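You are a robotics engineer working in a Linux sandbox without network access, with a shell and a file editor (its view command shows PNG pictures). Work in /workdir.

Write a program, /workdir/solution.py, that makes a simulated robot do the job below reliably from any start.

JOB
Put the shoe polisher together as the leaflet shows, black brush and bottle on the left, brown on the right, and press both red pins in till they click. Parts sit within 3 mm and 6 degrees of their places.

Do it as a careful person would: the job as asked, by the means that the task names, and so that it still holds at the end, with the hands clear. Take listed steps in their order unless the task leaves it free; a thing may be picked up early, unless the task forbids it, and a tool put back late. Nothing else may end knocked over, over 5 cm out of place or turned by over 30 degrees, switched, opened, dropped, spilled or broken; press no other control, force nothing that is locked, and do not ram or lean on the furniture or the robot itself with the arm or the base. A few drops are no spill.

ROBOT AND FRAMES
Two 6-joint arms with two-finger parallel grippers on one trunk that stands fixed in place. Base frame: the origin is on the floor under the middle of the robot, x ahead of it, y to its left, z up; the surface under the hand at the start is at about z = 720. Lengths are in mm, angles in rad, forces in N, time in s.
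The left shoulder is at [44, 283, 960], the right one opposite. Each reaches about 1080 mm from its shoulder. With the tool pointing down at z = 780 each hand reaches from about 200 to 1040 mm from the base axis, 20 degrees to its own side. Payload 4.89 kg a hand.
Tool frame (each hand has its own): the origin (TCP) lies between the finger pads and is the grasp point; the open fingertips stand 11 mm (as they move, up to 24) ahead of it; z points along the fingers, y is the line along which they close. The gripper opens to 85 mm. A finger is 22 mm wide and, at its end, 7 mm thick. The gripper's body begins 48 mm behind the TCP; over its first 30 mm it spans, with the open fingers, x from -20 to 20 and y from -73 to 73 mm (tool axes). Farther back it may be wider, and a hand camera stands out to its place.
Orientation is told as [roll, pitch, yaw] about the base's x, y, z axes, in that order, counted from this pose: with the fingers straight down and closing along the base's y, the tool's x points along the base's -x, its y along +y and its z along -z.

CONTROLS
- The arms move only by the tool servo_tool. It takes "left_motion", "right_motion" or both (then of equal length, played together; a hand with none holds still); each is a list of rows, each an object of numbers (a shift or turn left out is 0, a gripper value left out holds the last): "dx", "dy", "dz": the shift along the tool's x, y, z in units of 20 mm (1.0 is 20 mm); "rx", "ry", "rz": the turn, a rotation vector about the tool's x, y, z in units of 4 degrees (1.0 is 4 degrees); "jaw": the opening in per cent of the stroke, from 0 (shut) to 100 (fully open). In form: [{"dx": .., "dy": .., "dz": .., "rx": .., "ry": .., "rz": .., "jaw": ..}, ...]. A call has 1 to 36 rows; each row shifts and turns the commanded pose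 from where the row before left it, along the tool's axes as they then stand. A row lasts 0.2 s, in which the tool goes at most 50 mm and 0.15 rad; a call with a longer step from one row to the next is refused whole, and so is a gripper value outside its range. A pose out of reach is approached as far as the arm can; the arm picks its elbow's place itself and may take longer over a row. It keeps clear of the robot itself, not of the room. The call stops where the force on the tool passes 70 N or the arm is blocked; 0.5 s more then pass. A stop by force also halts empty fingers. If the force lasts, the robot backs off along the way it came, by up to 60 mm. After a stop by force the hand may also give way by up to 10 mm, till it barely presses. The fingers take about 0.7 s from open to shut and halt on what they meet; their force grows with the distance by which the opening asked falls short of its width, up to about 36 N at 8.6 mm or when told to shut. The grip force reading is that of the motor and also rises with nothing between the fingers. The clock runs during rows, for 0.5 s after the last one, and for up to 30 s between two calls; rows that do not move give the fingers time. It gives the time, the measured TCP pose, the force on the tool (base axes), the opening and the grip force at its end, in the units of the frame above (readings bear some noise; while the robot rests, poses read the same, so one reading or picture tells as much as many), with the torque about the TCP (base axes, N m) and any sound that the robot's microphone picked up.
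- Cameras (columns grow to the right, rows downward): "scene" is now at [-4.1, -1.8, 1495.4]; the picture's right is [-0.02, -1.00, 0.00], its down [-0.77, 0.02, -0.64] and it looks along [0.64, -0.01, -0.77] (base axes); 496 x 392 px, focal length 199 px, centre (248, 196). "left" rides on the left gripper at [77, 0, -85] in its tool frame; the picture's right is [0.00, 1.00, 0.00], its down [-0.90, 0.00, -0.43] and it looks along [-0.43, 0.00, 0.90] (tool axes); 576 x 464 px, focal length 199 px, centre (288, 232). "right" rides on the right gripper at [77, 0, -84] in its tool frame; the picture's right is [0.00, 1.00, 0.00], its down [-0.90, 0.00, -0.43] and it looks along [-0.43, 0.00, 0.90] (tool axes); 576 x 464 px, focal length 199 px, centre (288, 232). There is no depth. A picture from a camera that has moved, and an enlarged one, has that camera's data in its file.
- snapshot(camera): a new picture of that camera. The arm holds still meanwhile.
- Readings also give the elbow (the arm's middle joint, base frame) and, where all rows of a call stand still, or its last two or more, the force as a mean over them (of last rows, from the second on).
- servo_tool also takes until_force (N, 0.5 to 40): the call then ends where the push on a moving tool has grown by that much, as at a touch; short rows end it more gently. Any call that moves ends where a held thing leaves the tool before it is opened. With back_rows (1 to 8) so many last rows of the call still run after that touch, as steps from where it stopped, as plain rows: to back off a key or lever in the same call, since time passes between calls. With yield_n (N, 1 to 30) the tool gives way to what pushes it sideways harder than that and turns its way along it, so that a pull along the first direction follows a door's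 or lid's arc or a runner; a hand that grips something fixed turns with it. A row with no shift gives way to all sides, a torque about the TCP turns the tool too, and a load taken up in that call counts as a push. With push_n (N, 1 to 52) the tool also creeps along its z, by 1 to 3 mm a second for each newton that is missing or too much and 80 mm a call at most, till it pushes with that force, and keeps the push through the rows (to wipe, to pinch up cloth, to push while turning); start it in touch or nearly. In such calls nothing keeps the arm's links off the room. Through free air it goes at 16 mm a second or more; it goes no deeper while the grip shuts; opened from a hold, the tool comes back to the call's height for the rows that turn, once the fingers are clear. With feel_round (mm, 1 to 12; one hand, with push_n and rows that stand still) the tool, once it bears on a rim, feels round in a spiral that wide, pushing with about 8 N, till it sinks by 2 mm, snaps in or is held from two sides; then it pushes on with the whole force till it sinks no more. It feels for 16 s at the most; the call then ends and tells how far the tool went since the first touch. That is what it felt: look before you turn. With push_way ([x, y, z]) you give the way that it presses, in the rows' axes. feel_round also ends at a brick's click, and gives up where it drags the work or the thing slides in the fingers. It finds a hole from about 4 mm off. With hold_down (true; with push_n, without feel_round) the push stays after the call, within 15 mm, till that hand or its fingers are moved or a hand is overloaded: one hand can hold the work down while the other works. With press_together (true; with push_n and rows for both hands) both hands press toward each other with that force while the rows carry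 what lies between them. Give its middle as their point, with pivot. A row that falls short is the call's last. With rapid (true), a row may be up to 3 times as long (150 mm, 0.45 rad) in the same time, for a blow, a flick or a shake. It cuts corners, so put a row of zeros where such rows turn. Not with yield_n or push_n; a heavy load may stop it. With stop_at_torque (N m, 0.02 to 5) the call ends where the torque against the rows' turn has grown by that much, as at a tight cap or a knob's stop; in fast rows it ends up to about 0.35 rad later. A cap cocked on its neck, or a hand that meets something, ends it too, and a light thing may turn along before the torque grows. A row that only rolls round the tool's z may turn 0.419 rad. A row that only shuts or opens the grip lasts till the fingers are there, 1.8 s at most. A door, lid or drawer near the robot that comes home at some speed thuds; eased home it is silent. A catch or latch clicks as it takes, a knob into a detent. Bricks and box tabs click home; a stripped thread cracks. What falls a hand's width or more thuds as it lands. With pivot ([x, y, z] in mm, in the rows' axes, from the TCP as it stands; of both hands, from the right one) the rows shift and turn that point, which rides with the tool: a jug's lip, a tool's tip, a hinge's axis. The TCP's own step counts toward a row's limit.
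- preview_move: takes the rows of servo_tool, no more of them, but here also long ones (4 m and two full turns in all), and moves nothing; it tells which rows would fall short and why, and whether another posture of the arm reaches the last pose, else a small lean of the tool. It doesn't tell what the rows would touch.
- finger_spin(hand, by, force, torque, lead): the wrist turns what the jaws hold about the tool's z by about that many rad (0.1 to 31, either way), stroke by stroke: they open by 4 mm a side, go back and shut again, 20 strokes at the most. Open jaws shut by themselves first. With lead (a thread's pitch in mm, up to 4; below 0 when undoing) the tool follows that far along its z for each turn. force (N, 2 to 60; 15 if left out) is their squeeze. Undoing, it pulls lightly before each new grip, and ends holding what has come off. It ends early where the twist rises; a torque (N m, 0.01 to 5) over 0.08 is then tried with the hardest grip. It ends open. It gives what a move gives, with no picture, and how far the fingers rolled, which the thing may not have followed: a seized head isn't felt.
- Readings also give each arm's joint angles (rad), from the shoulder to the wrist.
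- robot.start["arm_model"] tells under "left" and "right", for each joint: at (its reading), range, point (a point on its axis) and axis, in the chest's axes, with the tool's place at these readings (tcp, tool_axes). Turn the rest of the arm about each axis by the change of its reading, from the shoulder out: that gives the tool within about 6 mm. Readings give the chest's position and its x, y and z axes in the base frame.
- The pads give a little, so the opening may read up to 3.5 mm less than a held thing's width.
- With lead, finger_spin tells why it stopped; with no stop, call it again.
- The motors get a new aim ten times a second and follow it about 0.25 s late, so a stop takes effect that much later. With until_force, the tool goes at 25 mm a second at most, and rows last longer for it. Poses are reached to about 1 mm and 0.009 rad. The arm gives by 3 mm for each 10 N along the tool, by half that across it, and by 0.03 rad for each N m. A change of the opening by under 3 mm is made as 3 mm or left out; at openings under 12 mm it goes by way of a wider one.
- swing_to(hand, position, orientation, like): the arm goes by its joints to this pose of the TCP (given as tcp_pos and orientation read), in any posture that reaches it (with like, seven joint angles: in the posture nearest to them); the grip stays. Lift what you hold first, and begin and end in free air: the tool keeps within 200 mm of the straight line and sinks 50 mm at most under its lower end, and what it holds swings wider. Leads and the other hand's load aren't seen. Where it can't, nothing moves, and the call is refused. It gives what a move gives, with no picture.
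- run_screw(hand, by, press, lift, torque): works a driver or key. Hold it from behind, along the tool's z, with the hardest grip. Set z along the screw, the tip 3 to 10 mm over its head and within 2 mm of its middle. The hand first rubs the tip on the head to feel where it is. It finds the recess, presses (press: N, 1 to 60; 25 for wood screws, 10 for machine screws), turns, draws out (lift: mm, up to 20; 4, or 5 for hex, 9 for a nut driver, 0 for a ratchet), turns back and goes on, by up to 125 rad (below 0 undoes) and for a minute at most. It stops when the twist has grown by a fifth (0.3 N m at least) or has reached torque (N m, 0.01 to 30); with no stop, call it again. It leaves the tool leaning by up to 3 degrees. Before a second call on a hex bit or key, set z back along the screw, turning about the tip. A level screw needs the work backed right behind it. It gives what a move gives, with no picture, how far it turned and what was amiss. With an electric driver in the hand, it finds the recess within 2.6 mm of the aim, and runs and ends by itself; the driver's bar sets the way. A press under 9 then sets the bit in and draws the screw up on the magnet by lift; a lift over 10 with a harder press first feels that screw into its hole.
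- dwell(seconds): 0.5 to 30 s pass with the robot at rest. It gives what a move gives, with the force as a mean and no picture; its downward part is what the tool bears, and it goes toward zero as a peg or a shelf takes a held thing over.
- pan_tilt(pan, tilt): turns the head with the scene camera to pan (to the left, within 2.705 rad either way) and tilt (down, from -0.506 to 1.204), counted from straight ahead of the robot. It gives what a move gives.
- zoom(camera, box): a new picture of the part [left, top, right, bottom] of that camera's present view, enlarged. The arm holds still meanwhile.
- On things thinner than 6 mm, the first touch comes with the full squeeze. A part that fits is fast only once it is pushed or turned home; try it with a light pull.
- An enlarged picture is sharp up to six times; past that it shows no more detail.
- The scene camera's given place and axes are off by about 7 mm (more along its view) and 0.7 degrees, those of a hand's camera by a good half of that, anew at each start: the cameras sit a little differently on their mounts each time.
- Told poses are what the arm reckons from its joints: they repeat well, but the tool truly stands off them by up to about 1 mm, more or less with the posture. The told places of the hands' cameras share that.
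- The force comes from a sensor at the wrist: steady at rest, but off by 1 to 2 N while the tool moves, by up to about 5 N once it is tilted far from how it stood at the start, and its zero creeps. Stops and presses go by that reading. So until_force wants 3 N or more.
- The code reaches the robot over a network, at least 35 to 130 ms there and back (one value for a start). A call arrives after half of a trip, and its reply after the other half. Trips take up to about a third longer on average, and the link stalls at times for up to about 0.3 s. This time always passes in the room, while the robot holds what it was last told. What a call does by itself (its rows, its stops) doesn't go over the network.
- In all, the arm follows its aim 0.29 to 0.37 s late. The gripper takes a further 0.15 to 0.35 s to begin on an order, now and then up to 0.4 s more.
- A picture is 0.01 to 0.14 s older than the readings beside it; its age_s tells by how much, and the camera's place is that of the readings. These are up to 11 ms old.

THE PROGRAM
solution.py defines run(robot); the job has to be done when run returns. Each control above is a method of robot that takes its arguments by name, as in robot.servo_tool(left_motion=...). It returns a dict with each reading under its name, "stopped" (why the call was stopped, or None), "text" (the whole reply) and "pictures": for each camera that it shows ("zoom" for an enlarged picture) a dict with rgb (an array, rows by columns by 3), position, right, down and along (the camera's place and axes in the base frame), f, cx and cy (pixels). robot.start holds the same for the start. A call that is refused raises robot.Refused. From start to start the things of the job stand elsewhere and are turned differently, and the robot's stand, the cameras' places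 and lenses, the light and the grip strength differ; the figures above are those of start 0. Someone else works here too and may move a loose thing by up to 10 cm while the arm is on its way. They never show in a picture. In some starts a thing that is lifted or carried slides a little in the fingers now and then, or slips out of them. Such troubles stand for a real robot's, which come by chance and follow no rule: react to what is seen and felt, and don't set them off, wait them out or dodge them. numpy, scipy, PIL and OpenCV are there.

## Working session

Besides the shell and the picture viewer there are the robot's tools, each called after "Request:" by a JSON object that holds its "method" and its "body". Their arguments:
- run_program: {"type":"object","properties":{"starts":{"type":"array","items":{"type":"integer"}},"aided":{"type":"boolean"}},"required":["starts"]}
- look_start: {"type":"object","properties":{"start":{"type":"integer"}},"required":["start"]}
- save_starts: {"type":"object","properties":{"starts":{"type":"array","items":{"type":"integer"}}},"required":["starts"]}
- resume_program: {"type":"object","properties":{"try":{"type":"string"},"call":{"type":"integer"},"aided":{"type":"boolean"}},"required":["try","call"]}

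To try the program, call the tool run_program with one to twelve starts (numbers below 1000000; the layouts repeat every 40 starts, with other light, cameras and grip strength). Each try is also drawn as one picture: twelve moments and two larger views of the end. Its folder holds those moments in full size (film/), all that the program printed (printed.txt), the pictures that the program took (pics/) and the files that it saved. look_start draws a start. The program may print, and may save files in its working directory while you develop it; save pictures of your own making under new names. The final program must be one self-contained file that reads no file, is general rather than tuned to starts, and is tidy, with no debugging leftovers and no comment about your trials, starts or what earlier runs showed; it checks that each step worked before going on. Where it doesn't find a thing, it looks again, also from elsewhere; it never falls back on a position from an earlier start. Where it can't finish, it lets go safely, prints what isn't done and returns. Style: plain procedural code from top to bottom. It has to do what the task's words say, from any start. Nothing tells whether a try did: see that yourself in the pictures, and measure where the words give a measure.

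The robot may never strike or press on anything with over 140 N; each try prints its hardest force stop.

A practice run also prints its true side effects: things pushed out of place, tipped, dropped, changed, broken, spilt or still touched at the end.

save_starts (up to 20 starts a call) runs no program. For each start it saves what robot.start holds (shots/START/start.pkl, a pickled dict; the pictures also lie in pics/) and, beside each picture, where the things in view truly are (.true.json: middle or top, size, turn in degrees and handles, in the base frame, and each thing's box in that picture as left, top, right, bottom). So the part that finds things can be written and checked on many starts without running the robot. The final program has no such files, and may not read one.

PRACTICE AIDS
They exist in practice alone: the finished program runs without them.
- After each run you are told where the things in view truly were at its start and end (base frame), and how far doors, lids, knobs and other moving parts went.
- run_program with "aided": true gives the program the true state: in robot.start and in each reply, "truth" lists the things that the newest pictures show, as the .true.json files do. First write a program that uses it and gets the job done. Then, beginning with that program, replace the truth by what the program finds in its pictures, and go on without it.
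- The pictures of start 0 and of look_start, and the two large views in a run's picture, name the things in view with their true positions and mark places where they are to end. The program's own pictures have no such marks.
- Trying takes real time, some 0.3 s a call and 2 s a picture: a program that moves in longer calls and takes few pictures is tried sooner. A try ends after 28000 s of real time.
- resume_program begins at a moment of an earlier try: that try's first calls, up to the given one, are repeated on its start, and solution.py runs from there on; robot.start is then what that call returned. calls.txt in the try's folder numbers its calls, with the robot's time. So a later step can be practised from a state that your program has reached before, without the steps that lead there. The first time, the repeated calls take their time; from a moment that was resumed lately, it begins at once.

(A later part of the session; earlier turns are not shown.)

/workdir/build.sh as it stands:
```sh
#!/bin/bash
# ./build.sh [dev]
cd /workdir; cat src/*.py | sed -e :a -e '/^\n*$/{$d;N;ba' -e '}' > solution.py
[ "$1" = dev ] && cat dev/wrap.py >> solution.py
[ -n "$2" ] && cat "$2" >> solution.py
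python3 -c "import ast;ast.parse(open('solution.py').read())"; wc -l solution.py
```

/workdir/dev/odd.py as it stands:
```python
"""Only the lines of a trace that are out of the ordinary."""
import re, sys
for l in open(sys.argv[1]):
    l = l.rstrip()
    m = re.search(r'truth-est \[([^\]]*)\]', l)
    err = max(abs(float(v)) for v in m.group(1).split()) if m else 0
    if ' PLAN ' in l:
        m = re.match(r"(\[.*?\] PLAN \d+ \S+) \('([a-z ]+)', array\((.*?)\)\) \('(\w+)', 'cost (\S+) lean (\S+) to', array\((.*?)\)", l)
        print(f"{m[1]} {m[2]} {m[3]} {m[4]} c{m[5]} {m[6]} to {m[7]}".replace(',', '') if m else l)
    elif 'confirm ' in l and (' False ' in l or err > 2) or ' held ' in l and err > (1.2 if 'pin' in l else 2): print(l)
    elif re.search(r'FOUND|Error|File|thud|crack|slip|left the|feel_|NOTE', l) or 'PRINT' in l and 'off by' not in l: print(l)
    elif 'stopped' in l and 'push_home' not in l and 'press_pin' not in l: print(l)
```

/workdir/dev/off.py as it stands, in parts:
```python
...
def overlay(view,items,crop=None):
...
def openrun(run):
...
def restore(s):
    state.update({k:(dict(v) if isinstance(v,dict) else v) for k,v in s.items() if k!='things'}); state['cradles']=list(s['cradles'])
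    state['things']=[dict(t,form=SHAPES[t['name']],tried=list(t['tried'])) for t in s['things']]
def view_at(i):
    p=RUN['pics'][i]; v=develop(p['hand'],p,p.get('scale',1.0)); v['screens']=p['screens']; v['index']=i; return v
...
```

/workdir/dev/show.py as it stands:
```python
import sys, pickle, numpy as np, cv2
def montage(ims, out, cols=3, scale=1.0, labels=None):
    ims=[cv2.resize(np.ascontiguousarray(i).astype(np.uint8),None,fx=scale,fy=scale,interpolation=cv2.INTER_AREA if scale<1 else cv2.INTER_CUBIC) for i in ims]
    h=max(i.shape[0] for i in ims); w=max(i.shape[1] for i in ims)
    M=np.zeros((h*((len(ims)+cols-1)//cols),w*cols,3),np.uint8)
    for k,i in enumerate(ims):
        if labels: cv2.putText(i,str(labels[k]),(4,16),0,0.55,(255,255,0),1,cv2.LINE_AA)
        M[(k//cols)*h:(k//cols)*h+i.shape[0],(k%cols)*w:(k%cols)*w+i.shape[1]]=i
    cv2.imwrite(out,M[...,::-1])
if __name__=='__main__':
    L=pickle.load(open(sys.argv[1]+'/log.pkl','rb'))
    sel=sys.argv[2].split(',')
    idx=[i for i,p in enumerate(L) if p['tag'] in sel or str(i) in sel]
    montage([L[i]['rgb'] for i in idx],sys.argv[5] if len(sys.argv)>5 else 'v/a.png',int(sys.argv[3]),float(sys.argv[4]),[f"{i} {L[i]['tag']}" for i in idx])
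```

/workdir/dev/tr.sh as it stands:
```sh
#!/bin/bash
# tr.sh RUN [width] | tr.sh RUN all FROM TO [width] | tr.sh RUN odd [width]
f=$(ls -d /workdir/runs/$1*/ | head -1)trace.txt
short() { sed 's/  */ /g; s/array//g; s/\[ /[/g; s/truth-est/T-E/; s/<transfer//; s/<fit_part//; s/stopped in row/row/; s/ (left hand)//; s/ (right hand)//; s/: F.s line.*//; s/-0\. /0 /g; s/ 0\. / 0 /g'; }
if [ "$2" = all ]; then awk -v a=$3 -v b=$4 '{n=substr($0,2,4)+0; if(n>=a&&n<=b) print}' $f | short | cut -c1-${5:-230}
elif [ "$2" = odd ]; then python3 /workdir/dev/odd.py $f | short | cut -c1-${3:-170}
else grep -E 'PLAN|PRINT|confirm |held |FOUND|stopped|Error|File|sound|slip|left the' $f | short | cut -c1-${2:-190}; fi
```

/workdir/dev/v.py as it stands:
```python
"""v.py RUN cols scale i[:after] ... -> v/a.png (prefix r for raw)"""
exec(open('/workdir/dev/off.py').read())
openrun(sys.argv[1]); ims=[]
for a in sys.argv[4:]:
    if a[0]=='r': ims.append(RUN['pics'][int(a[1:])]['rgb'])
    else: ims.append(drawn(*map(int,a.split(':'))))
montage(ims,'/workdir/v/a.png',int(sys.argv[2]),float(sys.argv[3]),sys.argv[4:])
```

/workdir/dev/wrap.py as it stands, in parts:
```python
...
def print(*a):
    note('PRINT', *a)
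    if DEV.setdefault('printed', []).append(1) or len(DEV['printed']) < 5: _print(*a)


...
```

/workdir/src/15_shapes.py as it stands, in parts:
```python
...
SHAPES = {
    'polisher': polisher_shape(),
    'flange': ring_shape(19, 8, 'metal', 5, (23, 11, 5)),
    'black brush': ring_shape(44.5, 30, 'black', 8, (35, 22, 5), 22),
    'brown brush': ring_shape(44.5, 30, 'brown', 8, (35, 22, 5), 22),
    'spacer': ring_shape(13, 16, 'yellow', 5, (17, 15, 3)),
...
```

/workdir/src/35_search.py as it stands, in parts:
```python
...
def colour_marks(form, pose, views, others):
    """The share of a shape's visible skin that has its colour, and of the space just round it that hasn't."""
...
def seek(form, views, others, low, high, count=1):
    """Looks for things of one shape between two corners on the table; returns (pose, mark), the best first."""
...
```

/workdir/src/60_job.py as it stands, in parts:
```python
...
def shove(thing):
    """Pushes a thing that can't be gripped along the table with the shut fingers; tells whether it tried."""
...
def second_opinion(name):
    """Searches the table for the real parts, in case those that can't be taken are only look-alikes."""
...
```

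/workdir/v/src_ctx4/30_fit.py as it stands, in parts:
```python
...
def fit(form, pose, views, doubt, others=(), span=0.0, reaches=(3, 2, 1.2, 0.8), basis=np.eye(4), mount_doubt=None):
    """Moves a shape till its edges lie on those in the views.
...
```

```bash
cd /workdir; dev/tr.sh 021_start10 all 148 300 215 | grep -v -E "look [0-9]|travel<|watch|let_go"
```

```text
[148 312.7] NOTE before [61.5 -253.1 7.5]
[150 321.4] r shove<go<resumed 15 rows until=5 p [-2.8 -252.9 27.4] miss [-0.3 0.2 -0.2] F [0.6, -0.4, -0.2] gap 0.0 
[151 324.1] r shove<go<resumed 10 rows until=8 p [26.9 -253.1 27.2] miss [-0.6 0.1 -0.4] F [-0.4, -0.2, -0.5] gap 0.0 
[152 325.1] r shove<go<resumed 1 rows p [24.6 -253.5 26.9] miss [0.2 -0.4 -0.7] F [0.1, -0.3, -0.4] gap 0.0 
[153 326.3] r shove<go<resumed 2 rows p [24.5 -253.5 86.9] miss [0.1 -0.4 -0.5] F [0.2, -0.3, -0.4] gap 0.0 
[153 326.3] NOTE look again guard [86.6 -253.1 7.5] 0.80 shove<go<resumed
[157 332.9] confirm guard [0, 1] True mark 0.87 [81.7 -254.1 6.9] moved [-4.9 -1. -0.6] axis [0 -90. 43.] (T-E [0.3 0.1 0.1] tilt 65)
[157 332.9] NOTE shove True ['guard'] go<resumed<_run_code
[157 332.9] NOTE before [-126. -359.5 6.8]
[159 342.0] r shove<go<resumed 16 rows until=5 p [-105.4 -394.9 27.9] miss [0.6 -0.8 0.3] F [0.8, -0.3, -1.0] gap 0.0 
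[160 347.1] r shove<go<resumed 22 rows until=8 p [-138.3 -337.6 27.3] miss [0.2 0.3 -0.3] F [0.6, 0.2, -0.2] gap 0.0 
[161 348.1] r shove<go<resumed 1 rows p [-137.1 -340.8 27.2] miss [-0.1 -0.3 -0.4] F [0.2, 0.5, 0.3] gap 0.0 
[162 349.2] r shove<go<resumed 2 rows p [-137.3 -340.7 87.4] miss [-0.3 -0.3 -0.2] F [-0.1, -0.6, -0.8] gap 0.0 
[162 349.2] NOTE look again pin [-155.9 -307.8 6.8] 0.62 shove<go<resumed
[166 356.3] confirm pin [2, 3] True mark 0.80 [-157. -325.8 6.5] moved [-1.1 -18.1 -0.3] axis [-55. 83. 0.] (T-E [-0.5 0.2 0.5] tilt 90)
[166 356.3] NOTE shove True ['pin'] go<resumed<_run_code
[170 362.0] confirm brown brush [4, 5] True mark 0.74 [95.3 -335.4 43.2] moved [1. -1.2 -1.9] axis [1. 100. -0.] (T-E [-0.3 0.4 -0.2] tilt 90)
[171 363.2] r take<tip<go 1 rows jaw46 p [95.3 -335.3 118. ] miss [0.1 0.1 -0.2] F [0.2, 0.2, -0.3] gap 46.4 
[172 365.0] r take<tip<go 5 rows until=6 p [95. -335. 91.1] miss [-0.3 0.5 -0.1] F [0.6, -0.6, 0.1] gap 46.4 
[173 366.6] r take<tip<go 4 rows until=6 p [95. -335. 82.6] miss [-0.3 0.5 -0.6] F [0.7, 0.1, -0.1] gap 46.4 
[174 368.9] r set_jaw<take<tip 5 rows jaw0 p [95. -334.9 82.8] miss [-0.3 0.6 -0.4] F [0.5, -0.4, 0.1] gap 30.0 
[175 370.9] r take<tip<go 6 rows until=20 p [95.2 -334.8 112.9] miss [-0.1 0.6 -0.2] F [0.4, -0.1, -1.2] gap 30.0 
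[177 377.9] r tip<go<resumed 10 rows until=4 p [-125.3 -35.2 72.9] miss [0 0.2 12.6] F [0.2, 1.7, -0.8] gap 30.0 row 8
[178 379.9] r set_jaw<tip<go 3 rows jaw44 p [-125.3 -35.2 72.9] miss [0 0.2 0 ] F [0.0, 1.3, -2.3] gap 44.4 
[179 383.1] r tip<go<resumed 12 rows p [-125.5 -80.3 126.4] miss [-0.3 0.1 -0.2] F [-0.2, 0.9, -2.7] gap 44.4 
[180 384.2] r tip<go<resumed 2 rows p [-126. -80.2 165.9] miss [-0.9 0.1 -0.7] F [-0.4, 0.4, -3.0] gap 44.4 
[180 384.2] NOTE forget None ['brown brush'] tip<go<resumed
[180 384.2] NOTE search 0
[191 411.1] FOUND 0.9s missing {}
[191 411.1] brown brush [-124.3 -31.7 15. ] [0. 0 100.] (T-E [-0.7 -0.3 0 ] tilt 180)
[195 418.8] confirm buff [12, 13] True mark 0.92 [95.2 -402. 41.8] moved [0.2 0.1 0 ] axis [0. -100. 0.] (T-E [-0.2 0 0.2] tilt 90)
[196 420.0] r take<tip<go 1 rows jaw38 p [95.7 -401.6 117.6] miss [0.5 0.1 0.3] F [0.1, 0.3, -0.7] gap 38.4 
[197 421.9] r take<tip<go 5 rows until=6 p [95.8 -401.8 90.5] miss [0.6 0.1 0.2] F [0.1, 0.0, -0.6] gap 38.4 
[198 423.4] r take<tip<go 4 rows until=6 p [95.6 -402.2 82.7] miss [0.4 -0.3 0.4] F [0.5, 0.0, -0.2] gap 38.4 
[199 425.6] r set_jaw<take<tip 4 rows jaw0 p [95.6 -402.2 82.8] miss [0.4 -0.3 0.5] F [0.8, -0.2, -0.3] gap 22.0 
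[200 427.6] r take<tip<go 6 rows until=20 p [95.5 -401.9 112.3] miss [0.3 -0.1 0 ] F [0.1, 0.3, -1.2] gap 22.0 
[202 435.9] r tip<go<resumed 10 rows until=4 p [-124.2 83.2 70.2] miss [0.4 -0.6 8.7] F [-0.9, 1.6, -1.6] gap 22.0 row 9
[203 437.6] r set_jaw<tip<go 3 rows jaw36 p [-124.2 83.2 70.2] miss [0.4 -0.6 0 ] F [-1.1, 1.3, -2.3] gap 36.4 
[204 440.7] r tip<go<resumed 12 rows p [-124.2 39. 124.2] miss [0.3 0.1 0.1] F [0.4, 1.6, -2.2] gap 36.4 
[205 441.9] r tip<go<resumed 2 rows p [-124.4 39. 164.1] miss [0.2 0 0. ] F [0.1, 2.0, -2.2] gap 36.4 
[205 441.9] NOTE forget None ['buff'] tip<go<resumed
[205 441.9] NOTE search 0
[216 463.4] FOUND 0.9s missing {}
[216 463.4] buff [-122.7 80.8 11.1] [0 0 100.] (T-E [-0.3 0.2 -0.1] tilt 180)
[219 463.4] PLAN 0 0.2s ('brown brush', ([-124.3, -31.7, 15. ])) ('right', 'cost 5.0 lean 45/45 to', ([0., -97., 66.]), 'grip', ([21.9, 0 , 28.9]), 85, 85, '')
[223 474.9] confirm brown brush [23, 24] True mark 0.86 [-124.4 -32. 14.4] moved [-0.1 -0.3 -0.6] axis [1. -1. 100.] (T-E [-0.6 0 0.6] tilt 180)
[224 476.1] r take<carry_out 1 rows jaw85 p [-181.2 -13.9 44.4] miss [0.5 -0.6 -0.3] F [1.0, 2.7, -1.1] gap 85.2 
[225 477.9] r take<carry_out 5 rows until=6 p [-162.7 -19.6 25.7] miss [1. -0.6 0.3] F [1.0, 2.5, -0.8] gap 85.2 
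[226 479.5] r take<carry_out 4 rows until=6 p [-157.9 -20.7 19.8] miss [0.5 0.1 0.1] F [1.5, 2.3, -0.6] gap 85.2 
[227 482.1] r set_jaw<take 6 rows jaw0 p [-158.2 -20.6 20.1] miss [0.2 0.2 0.4] F [1.9, 2.6, -0.7] gap 79.2 
[228 484.0] r take<carry_out 6 rows until=20 p [-168.9 -9.9 46. ] miss [0.4 -0.1 0.5] F [1.3, 1.8, -1.7] gap 79.2 
[232 495.2] held brown brush change [0.4 -0.8 1.7] [1.3 -1.5 0.2] (T-E [-0.9 -0.4 -0.3] tilt 91)
[234 503.0] r line_up<bring_home 4 rows p [-0.7 -207.9 103.6] miss [0 -0.1 0.3] F [-0.6, 1.7, -3.9] gap 78.8 
[235 509.6] r push_home<bring_home 28 rows until=10.0 p [-0.1 -102.5 103.7] miss [0.5 -4.8 0.3] F [-0.3, -0.9, -6.0] gap 78.8 row 28
[241 518.2] confirm brown brush [27, 28] True mark 0.76 [0 -97.1 66.4] moved [-0.5 0.4 0.1] axis [0 -100. 0.] (T-E [0. 0.1 -1.4] tilt 90)
[245 523.4] PLAN 1 4.8s ('spacer', ([-15.1, 390.2, 12.5])) ('left', 'cost 1.1 lean 1/0 to', ([0., 120., 66.]), 'grip', ([-11. , 0 , 21.4]), 41.22, 37.22, '')
[249 534.5] confirm spacer [32, 33] True mark 0.97 [-15.5 389.7 12.6] moved [-0.4 -0.5 0.1] axis [0 100. 1.] (T-E [0.5 0.3 0.4] tilt 90)
[250 538.7] l take<carry_out 1 rows jaw41 p [-16. 399.7 69.4] miss [-0.5 -0.6 0.3] F [-0.8, -0.4, 1.1] gap 41.6 
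[251 540.6] l take<carry_out 5 rows until=6 p [-16.1 400.8 42.4] miss [-0.6 0.3 0.3] F [-0.4, 0.1, 1.3] gap 41.6 
[252 542.1] l take<carry_out 4 rows until=6 p [-16.2 400.6 34.6] miss [-0.7 0.1 0.5] F [-0.2, 0.2, 0.9] gap 41.2 
[253 544.3] l set_jaw<take 4 rows jaw0 p [-16.1 400.6 34.8] miss [-0.4 0.1 0.7] F [0.8, 0.2, 1.7] gap 25.2 
[254 546.2] l take<carry_out 6 rows until=20 p [-16.3 400.4 64.5] miss [-0.6 -0.1 0.2] F [-0.1, -0.2, 0.2] gap 25.2 
[258 555.5] held spacer change [0.5 -0.9 0.3] [0.3 0.9 0.5] (T-E [0.8 -1. 0.6] tilt 89)
[260 563.6] l line_up<bring_home 4 rows p [1.1 206.6 87.6] miss [0.3 0.1 -0.6] F [-0.7, -0.2, 0.5] gap 25.2 
[261 569.0] l push_home<bring_home 22 rows until=10.0 p [1.1 131.1 87.5] miss [0.4 4.6 -0.7] F [-0.9, 2.4, 0.4] gap 25.2 row 22
[267 577.6] confirm spacer [36, 37] True mark 0.92 [0.1 119.8 65.2] moved [-0.2 -0.5 0 ] axis [-1. -100. 2.] (T-E [-0.1 0.2 0.8] tilt 90)
[271 582.0] PLAN 2 4.2s ('spacer', ([-15. , -389.2, 12.1])) ('right', 'cost 1.2 lean 3/0 to', ([0., -120., 66.]), 'grip', ([11. , 0 , 21.4]), 41.22, 37.22, '')
[275 592.7] confirm spacer [41, 42] True mark 0.98 [-14.6 -390.1 12.6] moved [0.4 -0.9 0.5] axis [0 100. 1.] (T-E [-0.4 0.1 0.4] tilt 90)
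[276 596.9] r take<carry_out 1 rows jaw41 p [-14.6 -399.7 68.7] miss [0 0.3 -0.2] F [-0.4, 0.5, -0.3] gap 41.2 
[277 598.7] r take<carry_out 5 rows until=6 p [-14.6 -399.5 41.9] miss [-0.1 0.3 0 ] F [-0.2, 0.1, -0.9] gap 41.2 
[278 600.3] r take<carry_out 4 rows until=6 p [-14.5 -399.4 34.1] miss [0 0.3 0.2] F [0.1, 0.4, -0.4] gap 41.2 
[279 602.4] r set_jaw<take 4 rows jaw0 p [-14.5 -399.4 34.2] miss [0 0.3 0.3] F [0.2, 0.8, -0.2] gap 25.2 
[280 604.4] r take<carry_out 6 rows until=20 p [-14.8 -399.2 64. ] miss [-0.2 0.5 0.1] F [-0.5, 0.2, -1.0] gap 25.2 
[284 612.8] held spacer change [0. 0.3 -0.3] [-0.1 1.4 0.5] (T-E [0.2 0.2 0.2] tilt 90)
[286 620.1] r line_up<bring_home 4 rows p [0.1 -204.8 87.2] miss [-0.2 0.4 0.2] F [0.2, 0.7, -0.7] gap 25.2 
[287 625.4] r push_home<bring_home 22 rows until=10.0 p [-0.1 -129.7 87.3] miss [-0.5 -4.5 0.2] F [0.3, -1.6, -0.7] gap 25.2 row 22
[293 634.0] confirm spacer [45, 46] True mark 0.94 [0.1 -120.5 65.6] moved [0.6 -0.4 -0.5] axis [-2. -100. -1.] (T-E [-0.1 0.5 0.4] tilt 90)
[297 639.2] PLAN 3 0.2s ('buff', ([95. , 402.1, 41.9])) ('left', 'cost 0.5 lean 0/0 to', ([0., 139., 66.]), 'grip', ([0. , 0 , 40.6]), 38, 26.5, '')
```

```bash
cd /workdir
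cat > dev/end.py <<'E'
"""end.py RUN: checks the true end state against the job from the run's folder."""
import sys,glob
for d in sorted(glob.glob(f'/workdir/runs/{sys.argv[1]}*')): print(d, [f.split('/')[-1] for f in glob.glob(d+'/*')]); break
E
python3 dev/end.py 020; ./build.sh dev; cp -r src v/src_ctx5a
```

```text
/workdir/runs/020_start10 ['film', 'calls.txt', 'solution.py', 'trace.txt', 'pics.bin', 'printed.txt', 'pics', 'log.pkl', 'film.png']
2170 solution.py
```

Request:
{"method": "run_program", "body": {"starts": [56,41,44,46,47,48,19,45,49,51], "aided": true}}

```text
start 56: the simulator could not run this start; take another

start 41: the program ran to its end; ended at 1636 s after 710 calls; force stops 0; side effects: none; picture: runs/022_start41/film.png
truly, at the start (base frame, mm): metal flange middle [685.0, 320.0, 747.0], turned 0.0 degrees; black brush wheel middle [795.0, 365.0, 772.0], turned 0.0 degrees; yellow spacer middle [685.0, 420.0, 742.0], turned 180.0 degrees; felt buff middle [795.0, 432.0, 771.0], turned 1.0 degrees; metal flange middle [685.0, 370.0, 747.0], turned 0.0 degrees; green splash guard middle [541.0, 320.0, 731.0], turned -72.0 degrees; black cream bottle middle [560.0, 209.0, 766.0], turned -65.0 degrees; metal flange middle [685.0, -260.0, 747.0], turned 0.0 degrees; brown brush wheel middle [795.0, -305.0, 772.0], turned 0.0 degrees; yellow spacer middle [685.0, -360.0, 742.0], turned 180.0 degrees; felt buff middle [795.0, -372.0, 771.0], turned 1.0 degrees; metal flange middle [685.0, -310.0, 747.0], turned 0.0 degrees; green splash guard middle [858.0, -109.0, 736.0], turned 12.0 degrees; brown cream bottle middle [573.0, -291.0, 766.0], turned -145.0 degrees; red locking pin middle [598.0, 258.0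, 736.0], turned 119.0 degrees; red locking pin middle [586.0, -357.0, 736.0], turned 47.0 degrees
truly, at the end (base frame, mm): metal flange middle [700.0, 108.0, 795.0], turned 180.0 degrees; black brush wheel middle [700.0, 127.0, 795.0], turned 180.0 degrees; yellow spacer middle [700.0, 150.0, 795.0], turned 180.0 degrees; felt buff middle [700.0, -109.0, 795.0], turned 0.0 degrees; metal flange middle [700.0, 184.0, 795.0], turned -180.0 degrees; green splash guard middle [736.0, 146.0, 803.0], turned -90.0 degrees; black cream bottle middle [700.0, 59.0, 844.0], turned -72.0 degrees; metal flange middle [700.0, -48.0, 795.0], turned 0.0 degrees; brown brush wheel middle [700.0, -67.0, 795.0], turned 180.0 degrees; yellow spacer middle [700.0, -90.0, 795.0], turned 180.0 degrees; felt buff middle [700.0, 169.0, 795.0], turned 0.0 degrees; metal flange middle [700.0, -124.0, 795.0], turned 180.0 degrees; green splash guard middle [736.0, -86.0, 803.0], turned -90.0 degrees; brown cream bottle middle [700.0, 2.0, 844.0], turned -144.0 degrees; red locking pin middle [700.0, 196.0, 799.0], turned 105.0 degrees; red locking pin middle [700.0, -137.0, 799.0], turned -103.0 degrees
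The buff slipped out of the fingers.

start 44: the program ran to its end; ended at 1597 s after 671 calls; force stops 0; side effects: none; picture: runs/022_start44/film.png
truly, at the start (base frame, mm): metal flange middle [585.0, 320.0, 747.0], turned 0.0 degrees; black brush wheel middle [695.0, 365.0, 772.0], turned 0.0 degrees; yellow spacer middle [585.0, 420.0, 742.0], turned 180.0 degrees; felt buff middle [695.0, 432.0, 771.0], turned 0.0 degrees; metal flange middle [585.0, 370.0, 747.0], turned 0.0 degrees; green splash guard middle [624.0, 272.0, 736.0], turned -75.0 degrees; black cream bottle middle [448.0, 237.0, 766.0], turned 75.0 degrees; metal flange middle [585.0, -262.0, 748.0], turned 90.0 degrees; brown brush wheel middle [695.0, -305.0, 772.0], turned 0.0 degrees; yellow spacer middle [585.0, -360.0, 742.0], turned 180.0 degrees; felt buff middle [695.0, -372.0, 771.0], turned 0.0 degrees; metal flange middle [585.0, -310.0, 747.0], turned 0.0 degrees; green splash guard middle [639.0, -211.0, 750.0], turned -76.0 degrees; brown cream bottle middle [526.0, -246.0, 766.0], turned -4.0 degrees; red locking pin middle [537.0, -354.0, 736.0], turned 40.0 degrees; leaflet middle [937.0, 153.0, 853.0], turned -89.0 degrees
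truly, at the end (base frame, mm): metal flange middle [600.0, 108.0, 795.0], turned 0.0 degrees; black brush wheel middle [600.0, 127.0, 795.0], turned 180.0 degrees; yellow spacer middle [600.0, 150.0, 795.0], turned 180.0 degrees; felt buff middle [600.0, 169.0, 795.0], turned 180.0 degrees; metal flange middle [600.0, 184.0, 795.0], turned 180.0 degrees; green splash guard middle [636.0, 146.0, 803.0], turned -90.0 degrees; black cream bottle middle [600.0, 59.0, 844.0], turned 81.0 degrees; metal flange middle [600.0, -48.0, 795.0], turned 0.0 degrees; brown brush wheel middle [600.0, -67.0, 795.0], turned 0.0 degrees; yellow spacer middle [600.0, -90.0, 795.0], turned -180.0 degrees; felt buff middle [600.0, -109.0, 795.0], turned 180.0 degrees; metal flange middle [600.0, -124.0, 795.0], turned 180.0 degrees; green splash guard middle [636.0, -86.0, 803.0], turned -90.0 degrees; brown cream bottle middle [601.0, 1.0, 844.0], turned -8.0 degrees; red locking pin middle [600.0, -137.0, 799.0], turned -136.0 degrees; nailbrush middle [515.0, -550.0, 741.0], turned -84.0 degrees

start 46: the program ran to its end; ended at 1316 s after 566 calls; force stops 0; side effects: none; picture: runs/022_start46/film.png
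truly, at the start (base frame, mm): metal flange middle [635.0, 220.0, 747.0], turned 0.0 degrees; black brush wheel middle [745.0, 265.0, 772.0], turned 0.0 degrees; yellow spacer middle [635.0, 320.0, 742.0], turned 180.0 degrees; felt buff middle [745.0, 332.0, 771.0], turned -1.0 degrees; metal flange middle [635.0, 270.0, 747.0], turned 0.0 degrees; green splash guard middle [844.0, 156.0, 733.0], turned 173.0 degrees; black cream bottle middle [537.0, 201.0, 766.0], turned -115.0 degrees; metal flange middle [635.0, -360.0, 747.0], turned 0.0 degrees; brown brush wheel middle [745.0, -405.0, 772.0], turned 0.0 degrees; yellow spacer middle [635.0, -460.0, 742.0], turned 180.0 degrees; felt buff middle [745.0, -472.0, 771.0], turned -1.0 degrees; metal flange middle [635.0, -410.0, 747.0], turned 0.0 degrees; green splash guard middle [815.0, -151.0, 737.0], turned 24.0 degrees; brown cream bottle middle [545.0, -353.0, 766.0], turned -64.0 degrees; red locking pin middle [478.0, 232.0, 736.0], turned -53.0 degrees; red locking pin middle [514.0, -544.0, 727.0], turned -66.0 degrees
truly, at the end (base frame, mm): metal flange middle [650.0, 8.0, 795.0], turned 0.0 degrees; black brush wheel middle [650.0, 27.0, 795.0], turned 180.0 degrees; yellow spacer middle [650.0, 50.0, 795.0], turned 0.0 degrees; felt buff middle [650.0, 69.0, 795.0], turned 0.0 degrees; metal flange middle [650.0, 84.0, 795.0], turned 0.0 degrees; green splash guard middle [686.0, 46.0, 803.0], turned -90.0 degrees; black cream bottle middle [651.0, -41.0, 844.0], turned -112.0 degrees; metal flange middle [650.0, -148.0, 795.0], turned 0.0 degrees; brown brush wheel middle [650.0, -167.0, 795.0], turned 0.0 degrees; yellow spacer middle [650.0, -190.0, 795.0], turned 180.0 degrees; felt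 buff middle [650.0, -209.0, 795.0], turned 180.0 degrees; metal flange middle [650.0, -224.0, 795.0], turned 0.0 degrees; green splash guard middle [686.0, -186.0, 803.0], turned -90.0 degrees; brown cream bottle middle [650.0, -98.0, 844.0], turned -68.0 degrees; red locking pin middle [650.0, 96.0, 799.0], turned 107.0 degrees; red locking pin middle [650.0, -237.0, 799.0], turned 15.0 degrees
The guard slipped out of the fingers.

start 47: the program ran to its end; ended at 16 s after 14 calls; force stops 0; side effects: none; picture: runs/022_start47/film.png
truly, at the start (base frame, mm): metal flange middle [735.0, 170.0, 747.0], turned 0.0 degrees; black brush wheel middle [845.0, 215.0, 772.0], turned 0.0 degrees; yellow spacer middle [735.0, 270.0, 742.0], turned 180.0 degrees; felt buff middle [845.0, 282.0, 771.0], turned 1.0 degrees; metal flange middle [735.0, 220.0, 747.0], turned 0.0 degrees; green splash guard middle [904.0, -41.0, 732.0], turned -130.0 degrees; black cream bottle middle [566.0, 149.0, 766.0], turned 123.0 degrees; metal flange middle [735.0, -410.0, 747.0], turned 0.0 degrees; brown brush wheel middle [845.0, -455.0, 772.0], turned -5.0 degrees; yellow spacer middle [735.0, -510.0, 742.0], turned 180.0 degrees; felt buff middle [845.0, -522.0, 771.0], turned 1.0 degrees; metal flange middle [735.0, -460.0, 747.0], turned 0.0 degrees; green splash guard middle [847.0, -370.0, 744.0], turned 29.0 degrees; brown cream bottle middle [628.0, -332.0, 766.0], turned 34.0 degrees; red locking pin middle [601.0, 270.0, 736.0], turned 40.0 degrees; red locking pin middle [619.0, -506.0, 736.0], turned 54.0 degrees
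truly, at the end (base frame, mm): metal flange middle [735.0, 170.0, 747.0], turned 0.0 degrees; black brush wheel middle [845.0, 215.0, 772.0], turned 0.0 degrees; yellow spacer middle [735.0, 270.0, 742.0], turned 180.0 degrees; felt buff middle [845.0, 282.0, 771.0], turned 1.0 degrees; metal flange middle [735.0, 220.0, 747.0], turned 0.0 degrees; green splash guard middle [904.0, -41.0, 732.0], turned -130.0 degrees; black cream bottle middle [566.0, 149.0, 766.0], turned 123.0 degrees; metal flange middle [735.0, -410.0, 747.0], turned 0.0 degrees; brown brush wheel middle [845.0, -455.0, 772.0], turned -5.0 degrees; yellow spacer middle [735.0, -510.0, 742.0], turned 180.0 degrees; felt buff middle [845.0, -522.0, 771.0], turned 1.0 degrees; metal flange middle [735.0, -460.0, 747.0], turned 0.0 degrees; green splash guard middle [847.0, -370.0, 744.0], turned 29.0 degrees; brown cream bottle middle [628.0, -332.0, 766.0], turned 34.0 degrees; red locking pin middle [601.0, 270.0, 736.0], turned 40.0 degrees; red locking pin middle [619.0, -506.0, 736.0], turned 54.0 degrees
The polisher was not found.
Not done: the flange on the left is not fitted.
Not done: the flange on the right is not fitted.
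Not done: the black brush on the left is not fitted.

start 48: the program ran to its end; ended at 1400 s after 559 calls; force stops 0; side effects: none; picture: runs/022_start48/film.png
truly, at the start (base frame, mm): metal flange middle [685.0, 170.0, 747.0], turned 0.0 degrees; black brush wheel middle [795.0, 215.0, 772.0], turned 0.0 degrees; yellow spacer middle [686.0, 271.0, 742.0], turned 180.0 degrees; felt buff middle [795.0, 282.0, 771.0], turned -1.0 degrees; metal flange middle [685.0, 220.0, 747.0], turned 0.0 degrees; green splash guard middle [599.0, 257.0, 736.0], turned 117.0 degrees; black cream bottle middle [520.0, 13.0, 766.0], turned 133.0 degrees; metal flange middle [685.0, -410.0, 747.0], turned 0.0 degrees; brown brush wheel middle [795.0, -455.0, 772.0], turned 0.0 degrees; yellow spacer middle [685.0, -510.0, 742.0], turned 180.0 degrees; felt buff middle [795.0, -522.0, 771.0], turned -1.0 degrees; metal flange middle [685.0, -460.0, 747.0], turned 0.0 degrees; green splash guard middle [827.0, -371.0, 731.0], turned 85.0 degrees; brown cream bottle middle [559.0, -410.0, 766.0], turned 84.0 degrees; red locking pin middle [550.0, 172.0, 736.0], turned -135.0 degrees; red locking pin middle [599.0, -556.0, 736.0], turned 98.0 degrees
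truly, at the end (base frame, mm): metal flange middle [700.0, -42.0, 795.0], turned 0.0 degrees; black brush wheel middle [700.0, -23.0, 795.0], turned 0.0 degrees; yellow spacer middle [700.0, -240.0, 795.0], turned 180.0 degrees; felt buff middle [700.0, 19.0, 795.0], turned 180.0 degrees; metal flange middle [700.0, 34.0, 795.0], turned 180.0 degrees; green splash guard middle [736.0, -5.0, 803.0], turned -90.0 degrees; black cream bottle middle [700.0, -92.0, 844.0], turned 137.0 degrees; metal flange middle [700.0, -198.0, 795.0], turned 0.0 degrees; brown brush wheel middle [700.0, -217.0, 795.0], turned 180.0 degrees; yellow spacer middle [700.0, 0.0, 795.0], turned 0.0 degrees; felt buff middle [700.0, -259.0, 795.0], turned 0.0 degrees; metal flange middle [700.0, -274.0, 795.0], turned 0.0 degrees; green splash guard middle [736.0, -237.0, 803.0], turned -90.0 degrees; brown cream bottle middle [701.0, -149.0, 844.0], turned 83.0 degrees; red locking pin middle [700.0, 46.0, 799.0], turned 135.0 degrees; red locking pin middle [700.0, -287.0, 799.0], turned -44.0 degrees

start 19: the program ran to its end; ended at 1623 s after 669 calls; force stops 0; side effects: none; picture: runs/022_start19/film.png
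truly, at the start (base frame, mm): metal flange middle [785.0, 270.0, 747.0], turned 0.0 degrees; black brush wheel middle [895.0, 315.0, 772.0], turned 0.0 degrees; yellow spacer middle [785.0, 370.0, 742.0], turned 180.0 degrees; felt buff middle [895.0, 382.0, 771.0], turned 2.0 degrees; metal flange middle [785.0, 320.0, 747.0], turned 0.0 degrees; green splash guard middle [987.0, 66.0, 731.0], turned 107.0 degrees; black cream bottle middle [671.0, 186.0, 766.0], turned -163.0 degrees; metal flange middle [785.0, -310.0, 747.0], turned 0.0 degrees; brown brush wheel middle [895.0, -355.0, 772.0], turned 0.0 degrees; yellow spacer middle [785.0, -410.0, 742.0], turned 180.0 degrees; felt buff middle [895.0, -422.0, 771.0], turned 2.0 degrees; metal flange middle [785.0, -360.0, 747.0], turned 0.0 degrees; green splash guard middle [919.0, -263.0, 789.0], turned -90.0 degrees; brown cream bottle middle [663.0, -288.0, 766.0], turned -97.0 degrees; red locking pin middle [643.0, 250.0, 736.0], turned 90.0 degrees; red locking pin middle [669.0, -427.0, 736.0], turned -33.0 degrees
truly, at the end (base frame, mm): metal flange middle [800.0, 58.0, 795.0], turned 0.0 degrees; black brush wheel middle [800.0, 77.0, 795.0], turned 0.0 degrees; yellow spacer middle [800.0, 100.0, 795.0], turned 0.0 degrees; felt buff middle [800.0, 119.0, 795.0], turned 180.0 degrees; metal flange middle [800.0, 134.0, 795.0], turned -180.0 degrees; green splash guard middle [836.0, -137.0, 803.0], turned -90.0 degrees; black cream bottle middle [800.0, 9.0, 844.0], turned -156.0 degrees; metal flange middle [800.0, -98.0, 795.0], turned 180.0 degrees; brown brush wheel middle [800.0, -117.0, 795.0], turned 180.0 degrees; yellow spacer middle [800.0, -140.0, 795.0], turned 0.0 degrees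; felt buff middle [800.0, -159.0, 795.0], turned 0.0 degrees; metal flange middle [800.0, -174.0, 795.0], turned 180.0 degrees; green splash guard middle [836.0, 95.0, 803.0], turned -90.0 degrees; brown cream bottle middle [801.0, -49.0, 844.0], turned -93.0 degrees; red locking pin middle [800.0, 146.0, 799.0], turned 103.0 degrees; red locking pin middle [800.0, -187.0, 799.0], turned -102.0 degrees
The buff slipped out of the fingers.

start 45: the simulator could not run this start; take another

start 49: the program ran to its end; ended at 1250 s after 536 calls; force stops 0; side effects: none; picture: runs/022_start49/film.png
truly, at the start (base frame, mm): metal flange middle [735.0, 320.0, 747.0], turned 0.0 degrees; black brush wheel middle [845.0, 365.0, 772.0], turned 0.0 degrees; yellow spacer middle [735.0, 420.0, 742.0], turned 180.0 degrees; felt buff middle [845.0, 432.0, 771.0], turned 1.0 degrees; metal flange middle [735.0, 370.0, 747.0], turned 0.0 degrees; green splash guard middle [905.0, 238.0, 731.0], turned 87.0 degrees; black cream bottle middle [636.0, 245.0, 766.0], turned -173.0 degrees; metal flange middle [735.0, -260.0, 747.0], turned 0.0 degrees; brown brush wheel middle [845.0, -305.0, 772.0], turned 0.0 degrees; yellow spacer middle [735.0, -360.0, 742.0], turned 180.0 degrees; felt buff middle [845.0, -372.0, 771.0], turned 1.0 degrees; metal flange middle [735.0, -310.0, 747.0], turned 0.0 degrees; green splash guard middle [869.0, -213.0, 789.0], turned -90.0 degrees; brown cream bottle middle [654.0, -190.0, 766.0], turned -175.0 degrees; red locking pin middle [640.0, 328.0, 736.0], turned 93.0 degrees; red locking pin middle [649.0, -352.0, 736.0], turned -8.0 degrees
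truly, at the end (base frame, mm): metal flange middle [750.0, 108.0, 795.0], turned 180.0 degrees; black brush wheel middle [750.0, 127.0, 795.0], turned 0.0 degrees; yellow spacer middle [750.0, 150.0, 795.0], turned 0.0 degrees; felt buff middle [750.0, 169.0, 795.0], turned 0.0 degrees; metal flange middle [750.0, 184.0, 795.0], turned 0.0 degrees; green splash guard middle [786.0, -86.0, 803.0], turned -90.0 degrees; black cream bottle middle [751.0, 58.0, 844.0], turned -178.0 degrees; metal flange middle [750.0, -48.0, 795.0], turned 180.0 degrees; brown brush wheel middle [750.0, -67.0, 795.0], turned 180.0 degrees; yellow spacer middle [750.0, -90.0, 795.0], turned 0.0 degrees; felt buff middle [750.0, -109.0, 795.0], turned 0.0 degrees; metal flange middle [750.0, -124.0, 795.0], turned -180.0 degrees; green splash guard middle [786.0, 146.0, 803.0], turned -90.0 degrees; brown cream bottle middle [751.0, 1.0, 844.0], turned -174.0 degrees; red locking pin middle [750.0, 196.0, 799.0], turned 94.0 degrees; red locking pin middle [750.0, -137.0, 799.0], turned -71.0 degrees

start 51: the program ran to its end; ended at 1435 s after 607 calls; force stops 0; side effects: none; picture: runs/022_start51/film.png
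truly, at the start (base frame, mm): metal flange middle [735.0, 370.0, 747.0], turned 0.0 degrees; black brush wheel middle [845.0, 415.0, 772.0], turned 0.0 degrees; yellow spacer middle [735.0, 470.0, 742.0], turned 180.0 degrees; felt buff middle [845.0, 482.0, 771.0], turned 2.0 degrees; metal flange middle [735.0, 420.0, 747.0], turned 0.0 degrees; green splash guard middle [913.0, 276.0, 731.0], turned 107.0 degrees; black cream bottle middle [591.0, 313.0, 766.0], turned -58.0 degrees; metal flange middle [735.0, -210.0, 747.0], turned 0.0 degrees; brown brush wheel middle [845.0, -255.0, 772.0], turned 0.0 degrees; yellow spacer middle [735.0, -310.0, 742.0], turned 180.0 degrees; felt buff middle [845.0, -322.0, 771.0], turned 2.0 degrees; metal flange middle [735.0, -261.0, 747.0], turned -1.0 degrees; green splash guard middle [770.0, -193.0, 741.0], turned 14.0 degrees; brown cream bottle middle [619.0, -234.0, 766.0], turned -175.0 degrees; red locking pin middle [677.0, 350.0, 736.0], turned 16.0 degrees; red locking pin middle [635.0, -357.0, 736.0], turned -86.0 degrees
truly, at the end (base frame, mm): metal flange middle [750.0, 158.0, 795.0], turned 0.0 degrees; black brush wheel middle [750.0, 177.0, 795.0], turned 180.0 degrees; yellow spacer middle [750.0, 200.0, 795.0], turned 0.0 degrees; felt buff middle [750.0, 219.0, 795.0], turned 0.0 degrees; metal flange middle [750.0, 234.0, 795.0], turned 0.0 degrees; green splash guard middle [786.0, 196.0, 803.0], turned -90.0 degrees; black cream bottle middle [751.0, 109.0, 844.0], turned -63.0 degrees; metal flange middle [750.0, -74.0, 795.0], turned 0.0 degrees; brown brush wheel middle [750.0, -17.0, 795.0], turned 0.0 degrees; yellow spacer middle [750.0, -40.0, 795.0], turned 0.0 degrees; felt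 buff middle [750.0, -59.0, 795.0], turned 0.0 degrees; green splash guard middle [786.0, -36.0, 803.0], turned -90.0 degrees; brown cream bottle middle [751.0, 51.0, 844.0], turned 178.0 degrees; red locking pin middle [750.0, 246.0, 799.0], turned 163.0 degrees; red locking pin middle [750.0, -87.0, 799.0], turned -76.0 degrees
```

```bash
cd /workdir; ls runs | grep 022; ls runs/022_start56 runs/022_start45 2>&1 | head -20; free -m; export OMP_NUM_THREADS=1; python3 dev/v.py 022_start47 2 1.2 r0 r1 r2 r3
```

```text
022_start19
022_start41
022_start44
022_start45
022_start46
022_start47
022_start48
022_start49
022_start51
022_start56
runs/022_start45:
pics
pics.bin
printed.txt
solution.py

runs/022_start56:
pics
pics.bin
printed.txt
solution.py
               total        used        free      shared  buff/cache   available
Mem:            3984         375        3404          13         437        3609
Swap:              0           0           0
```

View /workdir/v/a.png

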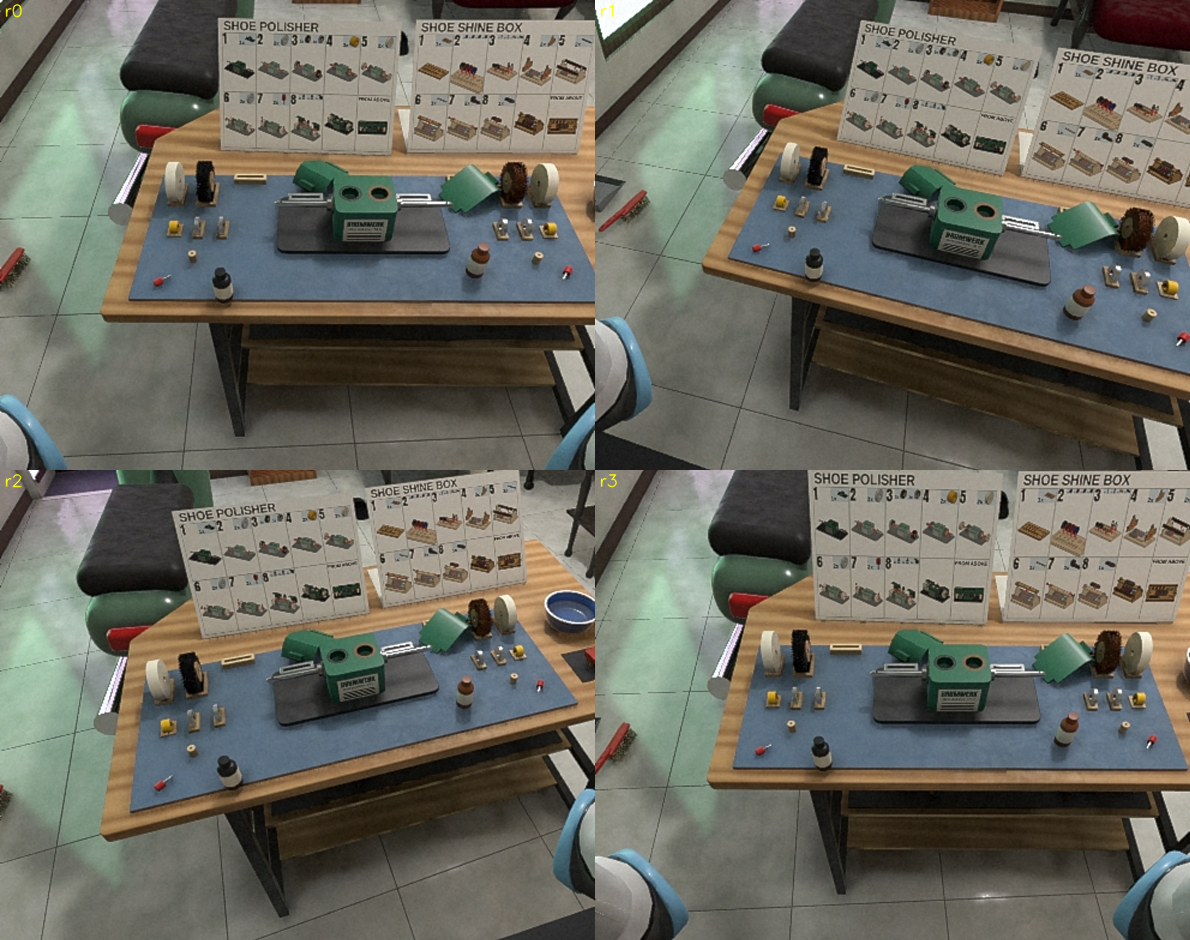

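```bash
cd /workdir; ls -la runs/022_start45 runs/022_start56 runs/022_start49 | grep -E "bin|printed"; cat runs/022_start45/printed.txt; (dmesg 2>/dev/null | tail -3); cat /sys/fs/cgroup/memory.events 2>/dev/null; export OMP_NUM_THREADS=1; cat > v/t.py <<'E'
exec(open('/workdir/dev/off.py').read())
_settle=settle
def settle(form,pose,views,others,*a,**k):
    p,m=_settle(form,pose,views,others,*a,**k); L.append((m,p)); return p,m
ims=[]
for run in ['022_start47','022_start49','022_start41','022_start44','022_start46','022_start48','022_start51','022_start19']+[f'020_start{s}' for s in (10,12,13,14,15,16,17,18)]:
    openrun(run)
    for i in range(4 if '47' in run else 1):
        restore(RUN['pics'][i]['state']); v=view_at(i); L=[]; form=SHAPES['polisher']
        r=seek(form,[v],[],(-330,-400),(330,400)); m,p=max(L,key=lambda e:e[0])
        print(run,i,len(L),f'{m:.2f}',p[:3,3],np.array(colour_marks(form,p,[v],[])),fit(form,p,[v],np.ones(6)*0.01,reaches=(0.9,))[1].round(2))
        if '47' in run: ims+=[overlay(v,[(form,p)],400),cv2.cvtColor(((v['colours'][0].astype(np.float32)+1)*127).astype(np.uint8),8)]
montage(ims[:4],'/workdir/v/a.png',4,0.8)
E
python3 v/t.py
```

```text
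-rw-r--r--  1 agent agent 11592947 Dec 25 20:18 pics.bin
-rw-r--r--  1 agent agent        0 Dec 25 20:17 printed.txt
-rw-r--r--  1 agent agent 68919017 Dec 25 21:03 pics.bin
-rw-r--r--  1 agent agent        0 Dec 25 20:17 printed.txt
-rw-r--r--  1 agent agent 10425383 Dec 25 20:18 pics.bin
-rw-r--r--  1 agent agent        0 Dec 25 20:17 printed.txt
022_start47 0 8 0.61 [  41.11 -130.39  -14.35] [0.74 0.83] 0.61
022_start47 1 8 0.62 [  43.78 -132.17  -13.49] [0.72 0.83] 0.64
022_start47 2 20 0.60 [  40.68 -127.82  -15.34] [0.72 0.83] 0.6
022_start47 3 12 0.58 [  31.08 -129.14  -10.86] [0.69 0.81] 0.61
022_start49 0 4 0.72 [67.52 29.88  3.6 ] [0.76 0.95] 0.72
022_start41 0 8 0.75 [15.46 36.07 -1.14] [0.76 0.93] 0.8
022_start44 0 4 0.70 [-102.38   14.83   -0.38] [0.74 0.83] 0.81
022_start46 0 4 0.74 [-45.84 -62.17   7.08] [0.76 0.92] 0.78
022_start48 0 8 0.73 [  16.22 -102.47    2.06] [0.74 0.94] 0.76
022_start51 0 4 0.70 [62.99 79.05 -1.29] [0.74 0.87] 0.76
022_start19 0 8 0.67 [110.8   -7.25  -0.4 ] [0.68 0.9 ] 0.74
020_start10 0 4 0.74 [-4.52 78.32 -4.87] [0.74 0.93] 0.79
020_start12 0 4 0.75 [-85.73 -55.67  -1.82] [0.75 0.95] 0.78
020_start13 0 4 0.70 [ -95.86 -116.98   11.68] [0.71 0.94] 0.74
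020_start14 0 8 0.67 [107.47  91.71   0.29] [0.69 0.9 ] 0.7
020_start15 0 4 0.71 [ 5.67 33.84 -3.84] [0.76 0.88] 0.76
020_start16 0 4 0.72 [58.32  5.96 -3.99] [0.73 0.94] 0.75
020_start17 0 4 0.74 [-52.16 -23.18   4.24] [0.73 0.95] 0.79
020_start18 0 4 0.69 [ -55.2  -129.97   -1.71] [0.74 0.86] 0.76
```

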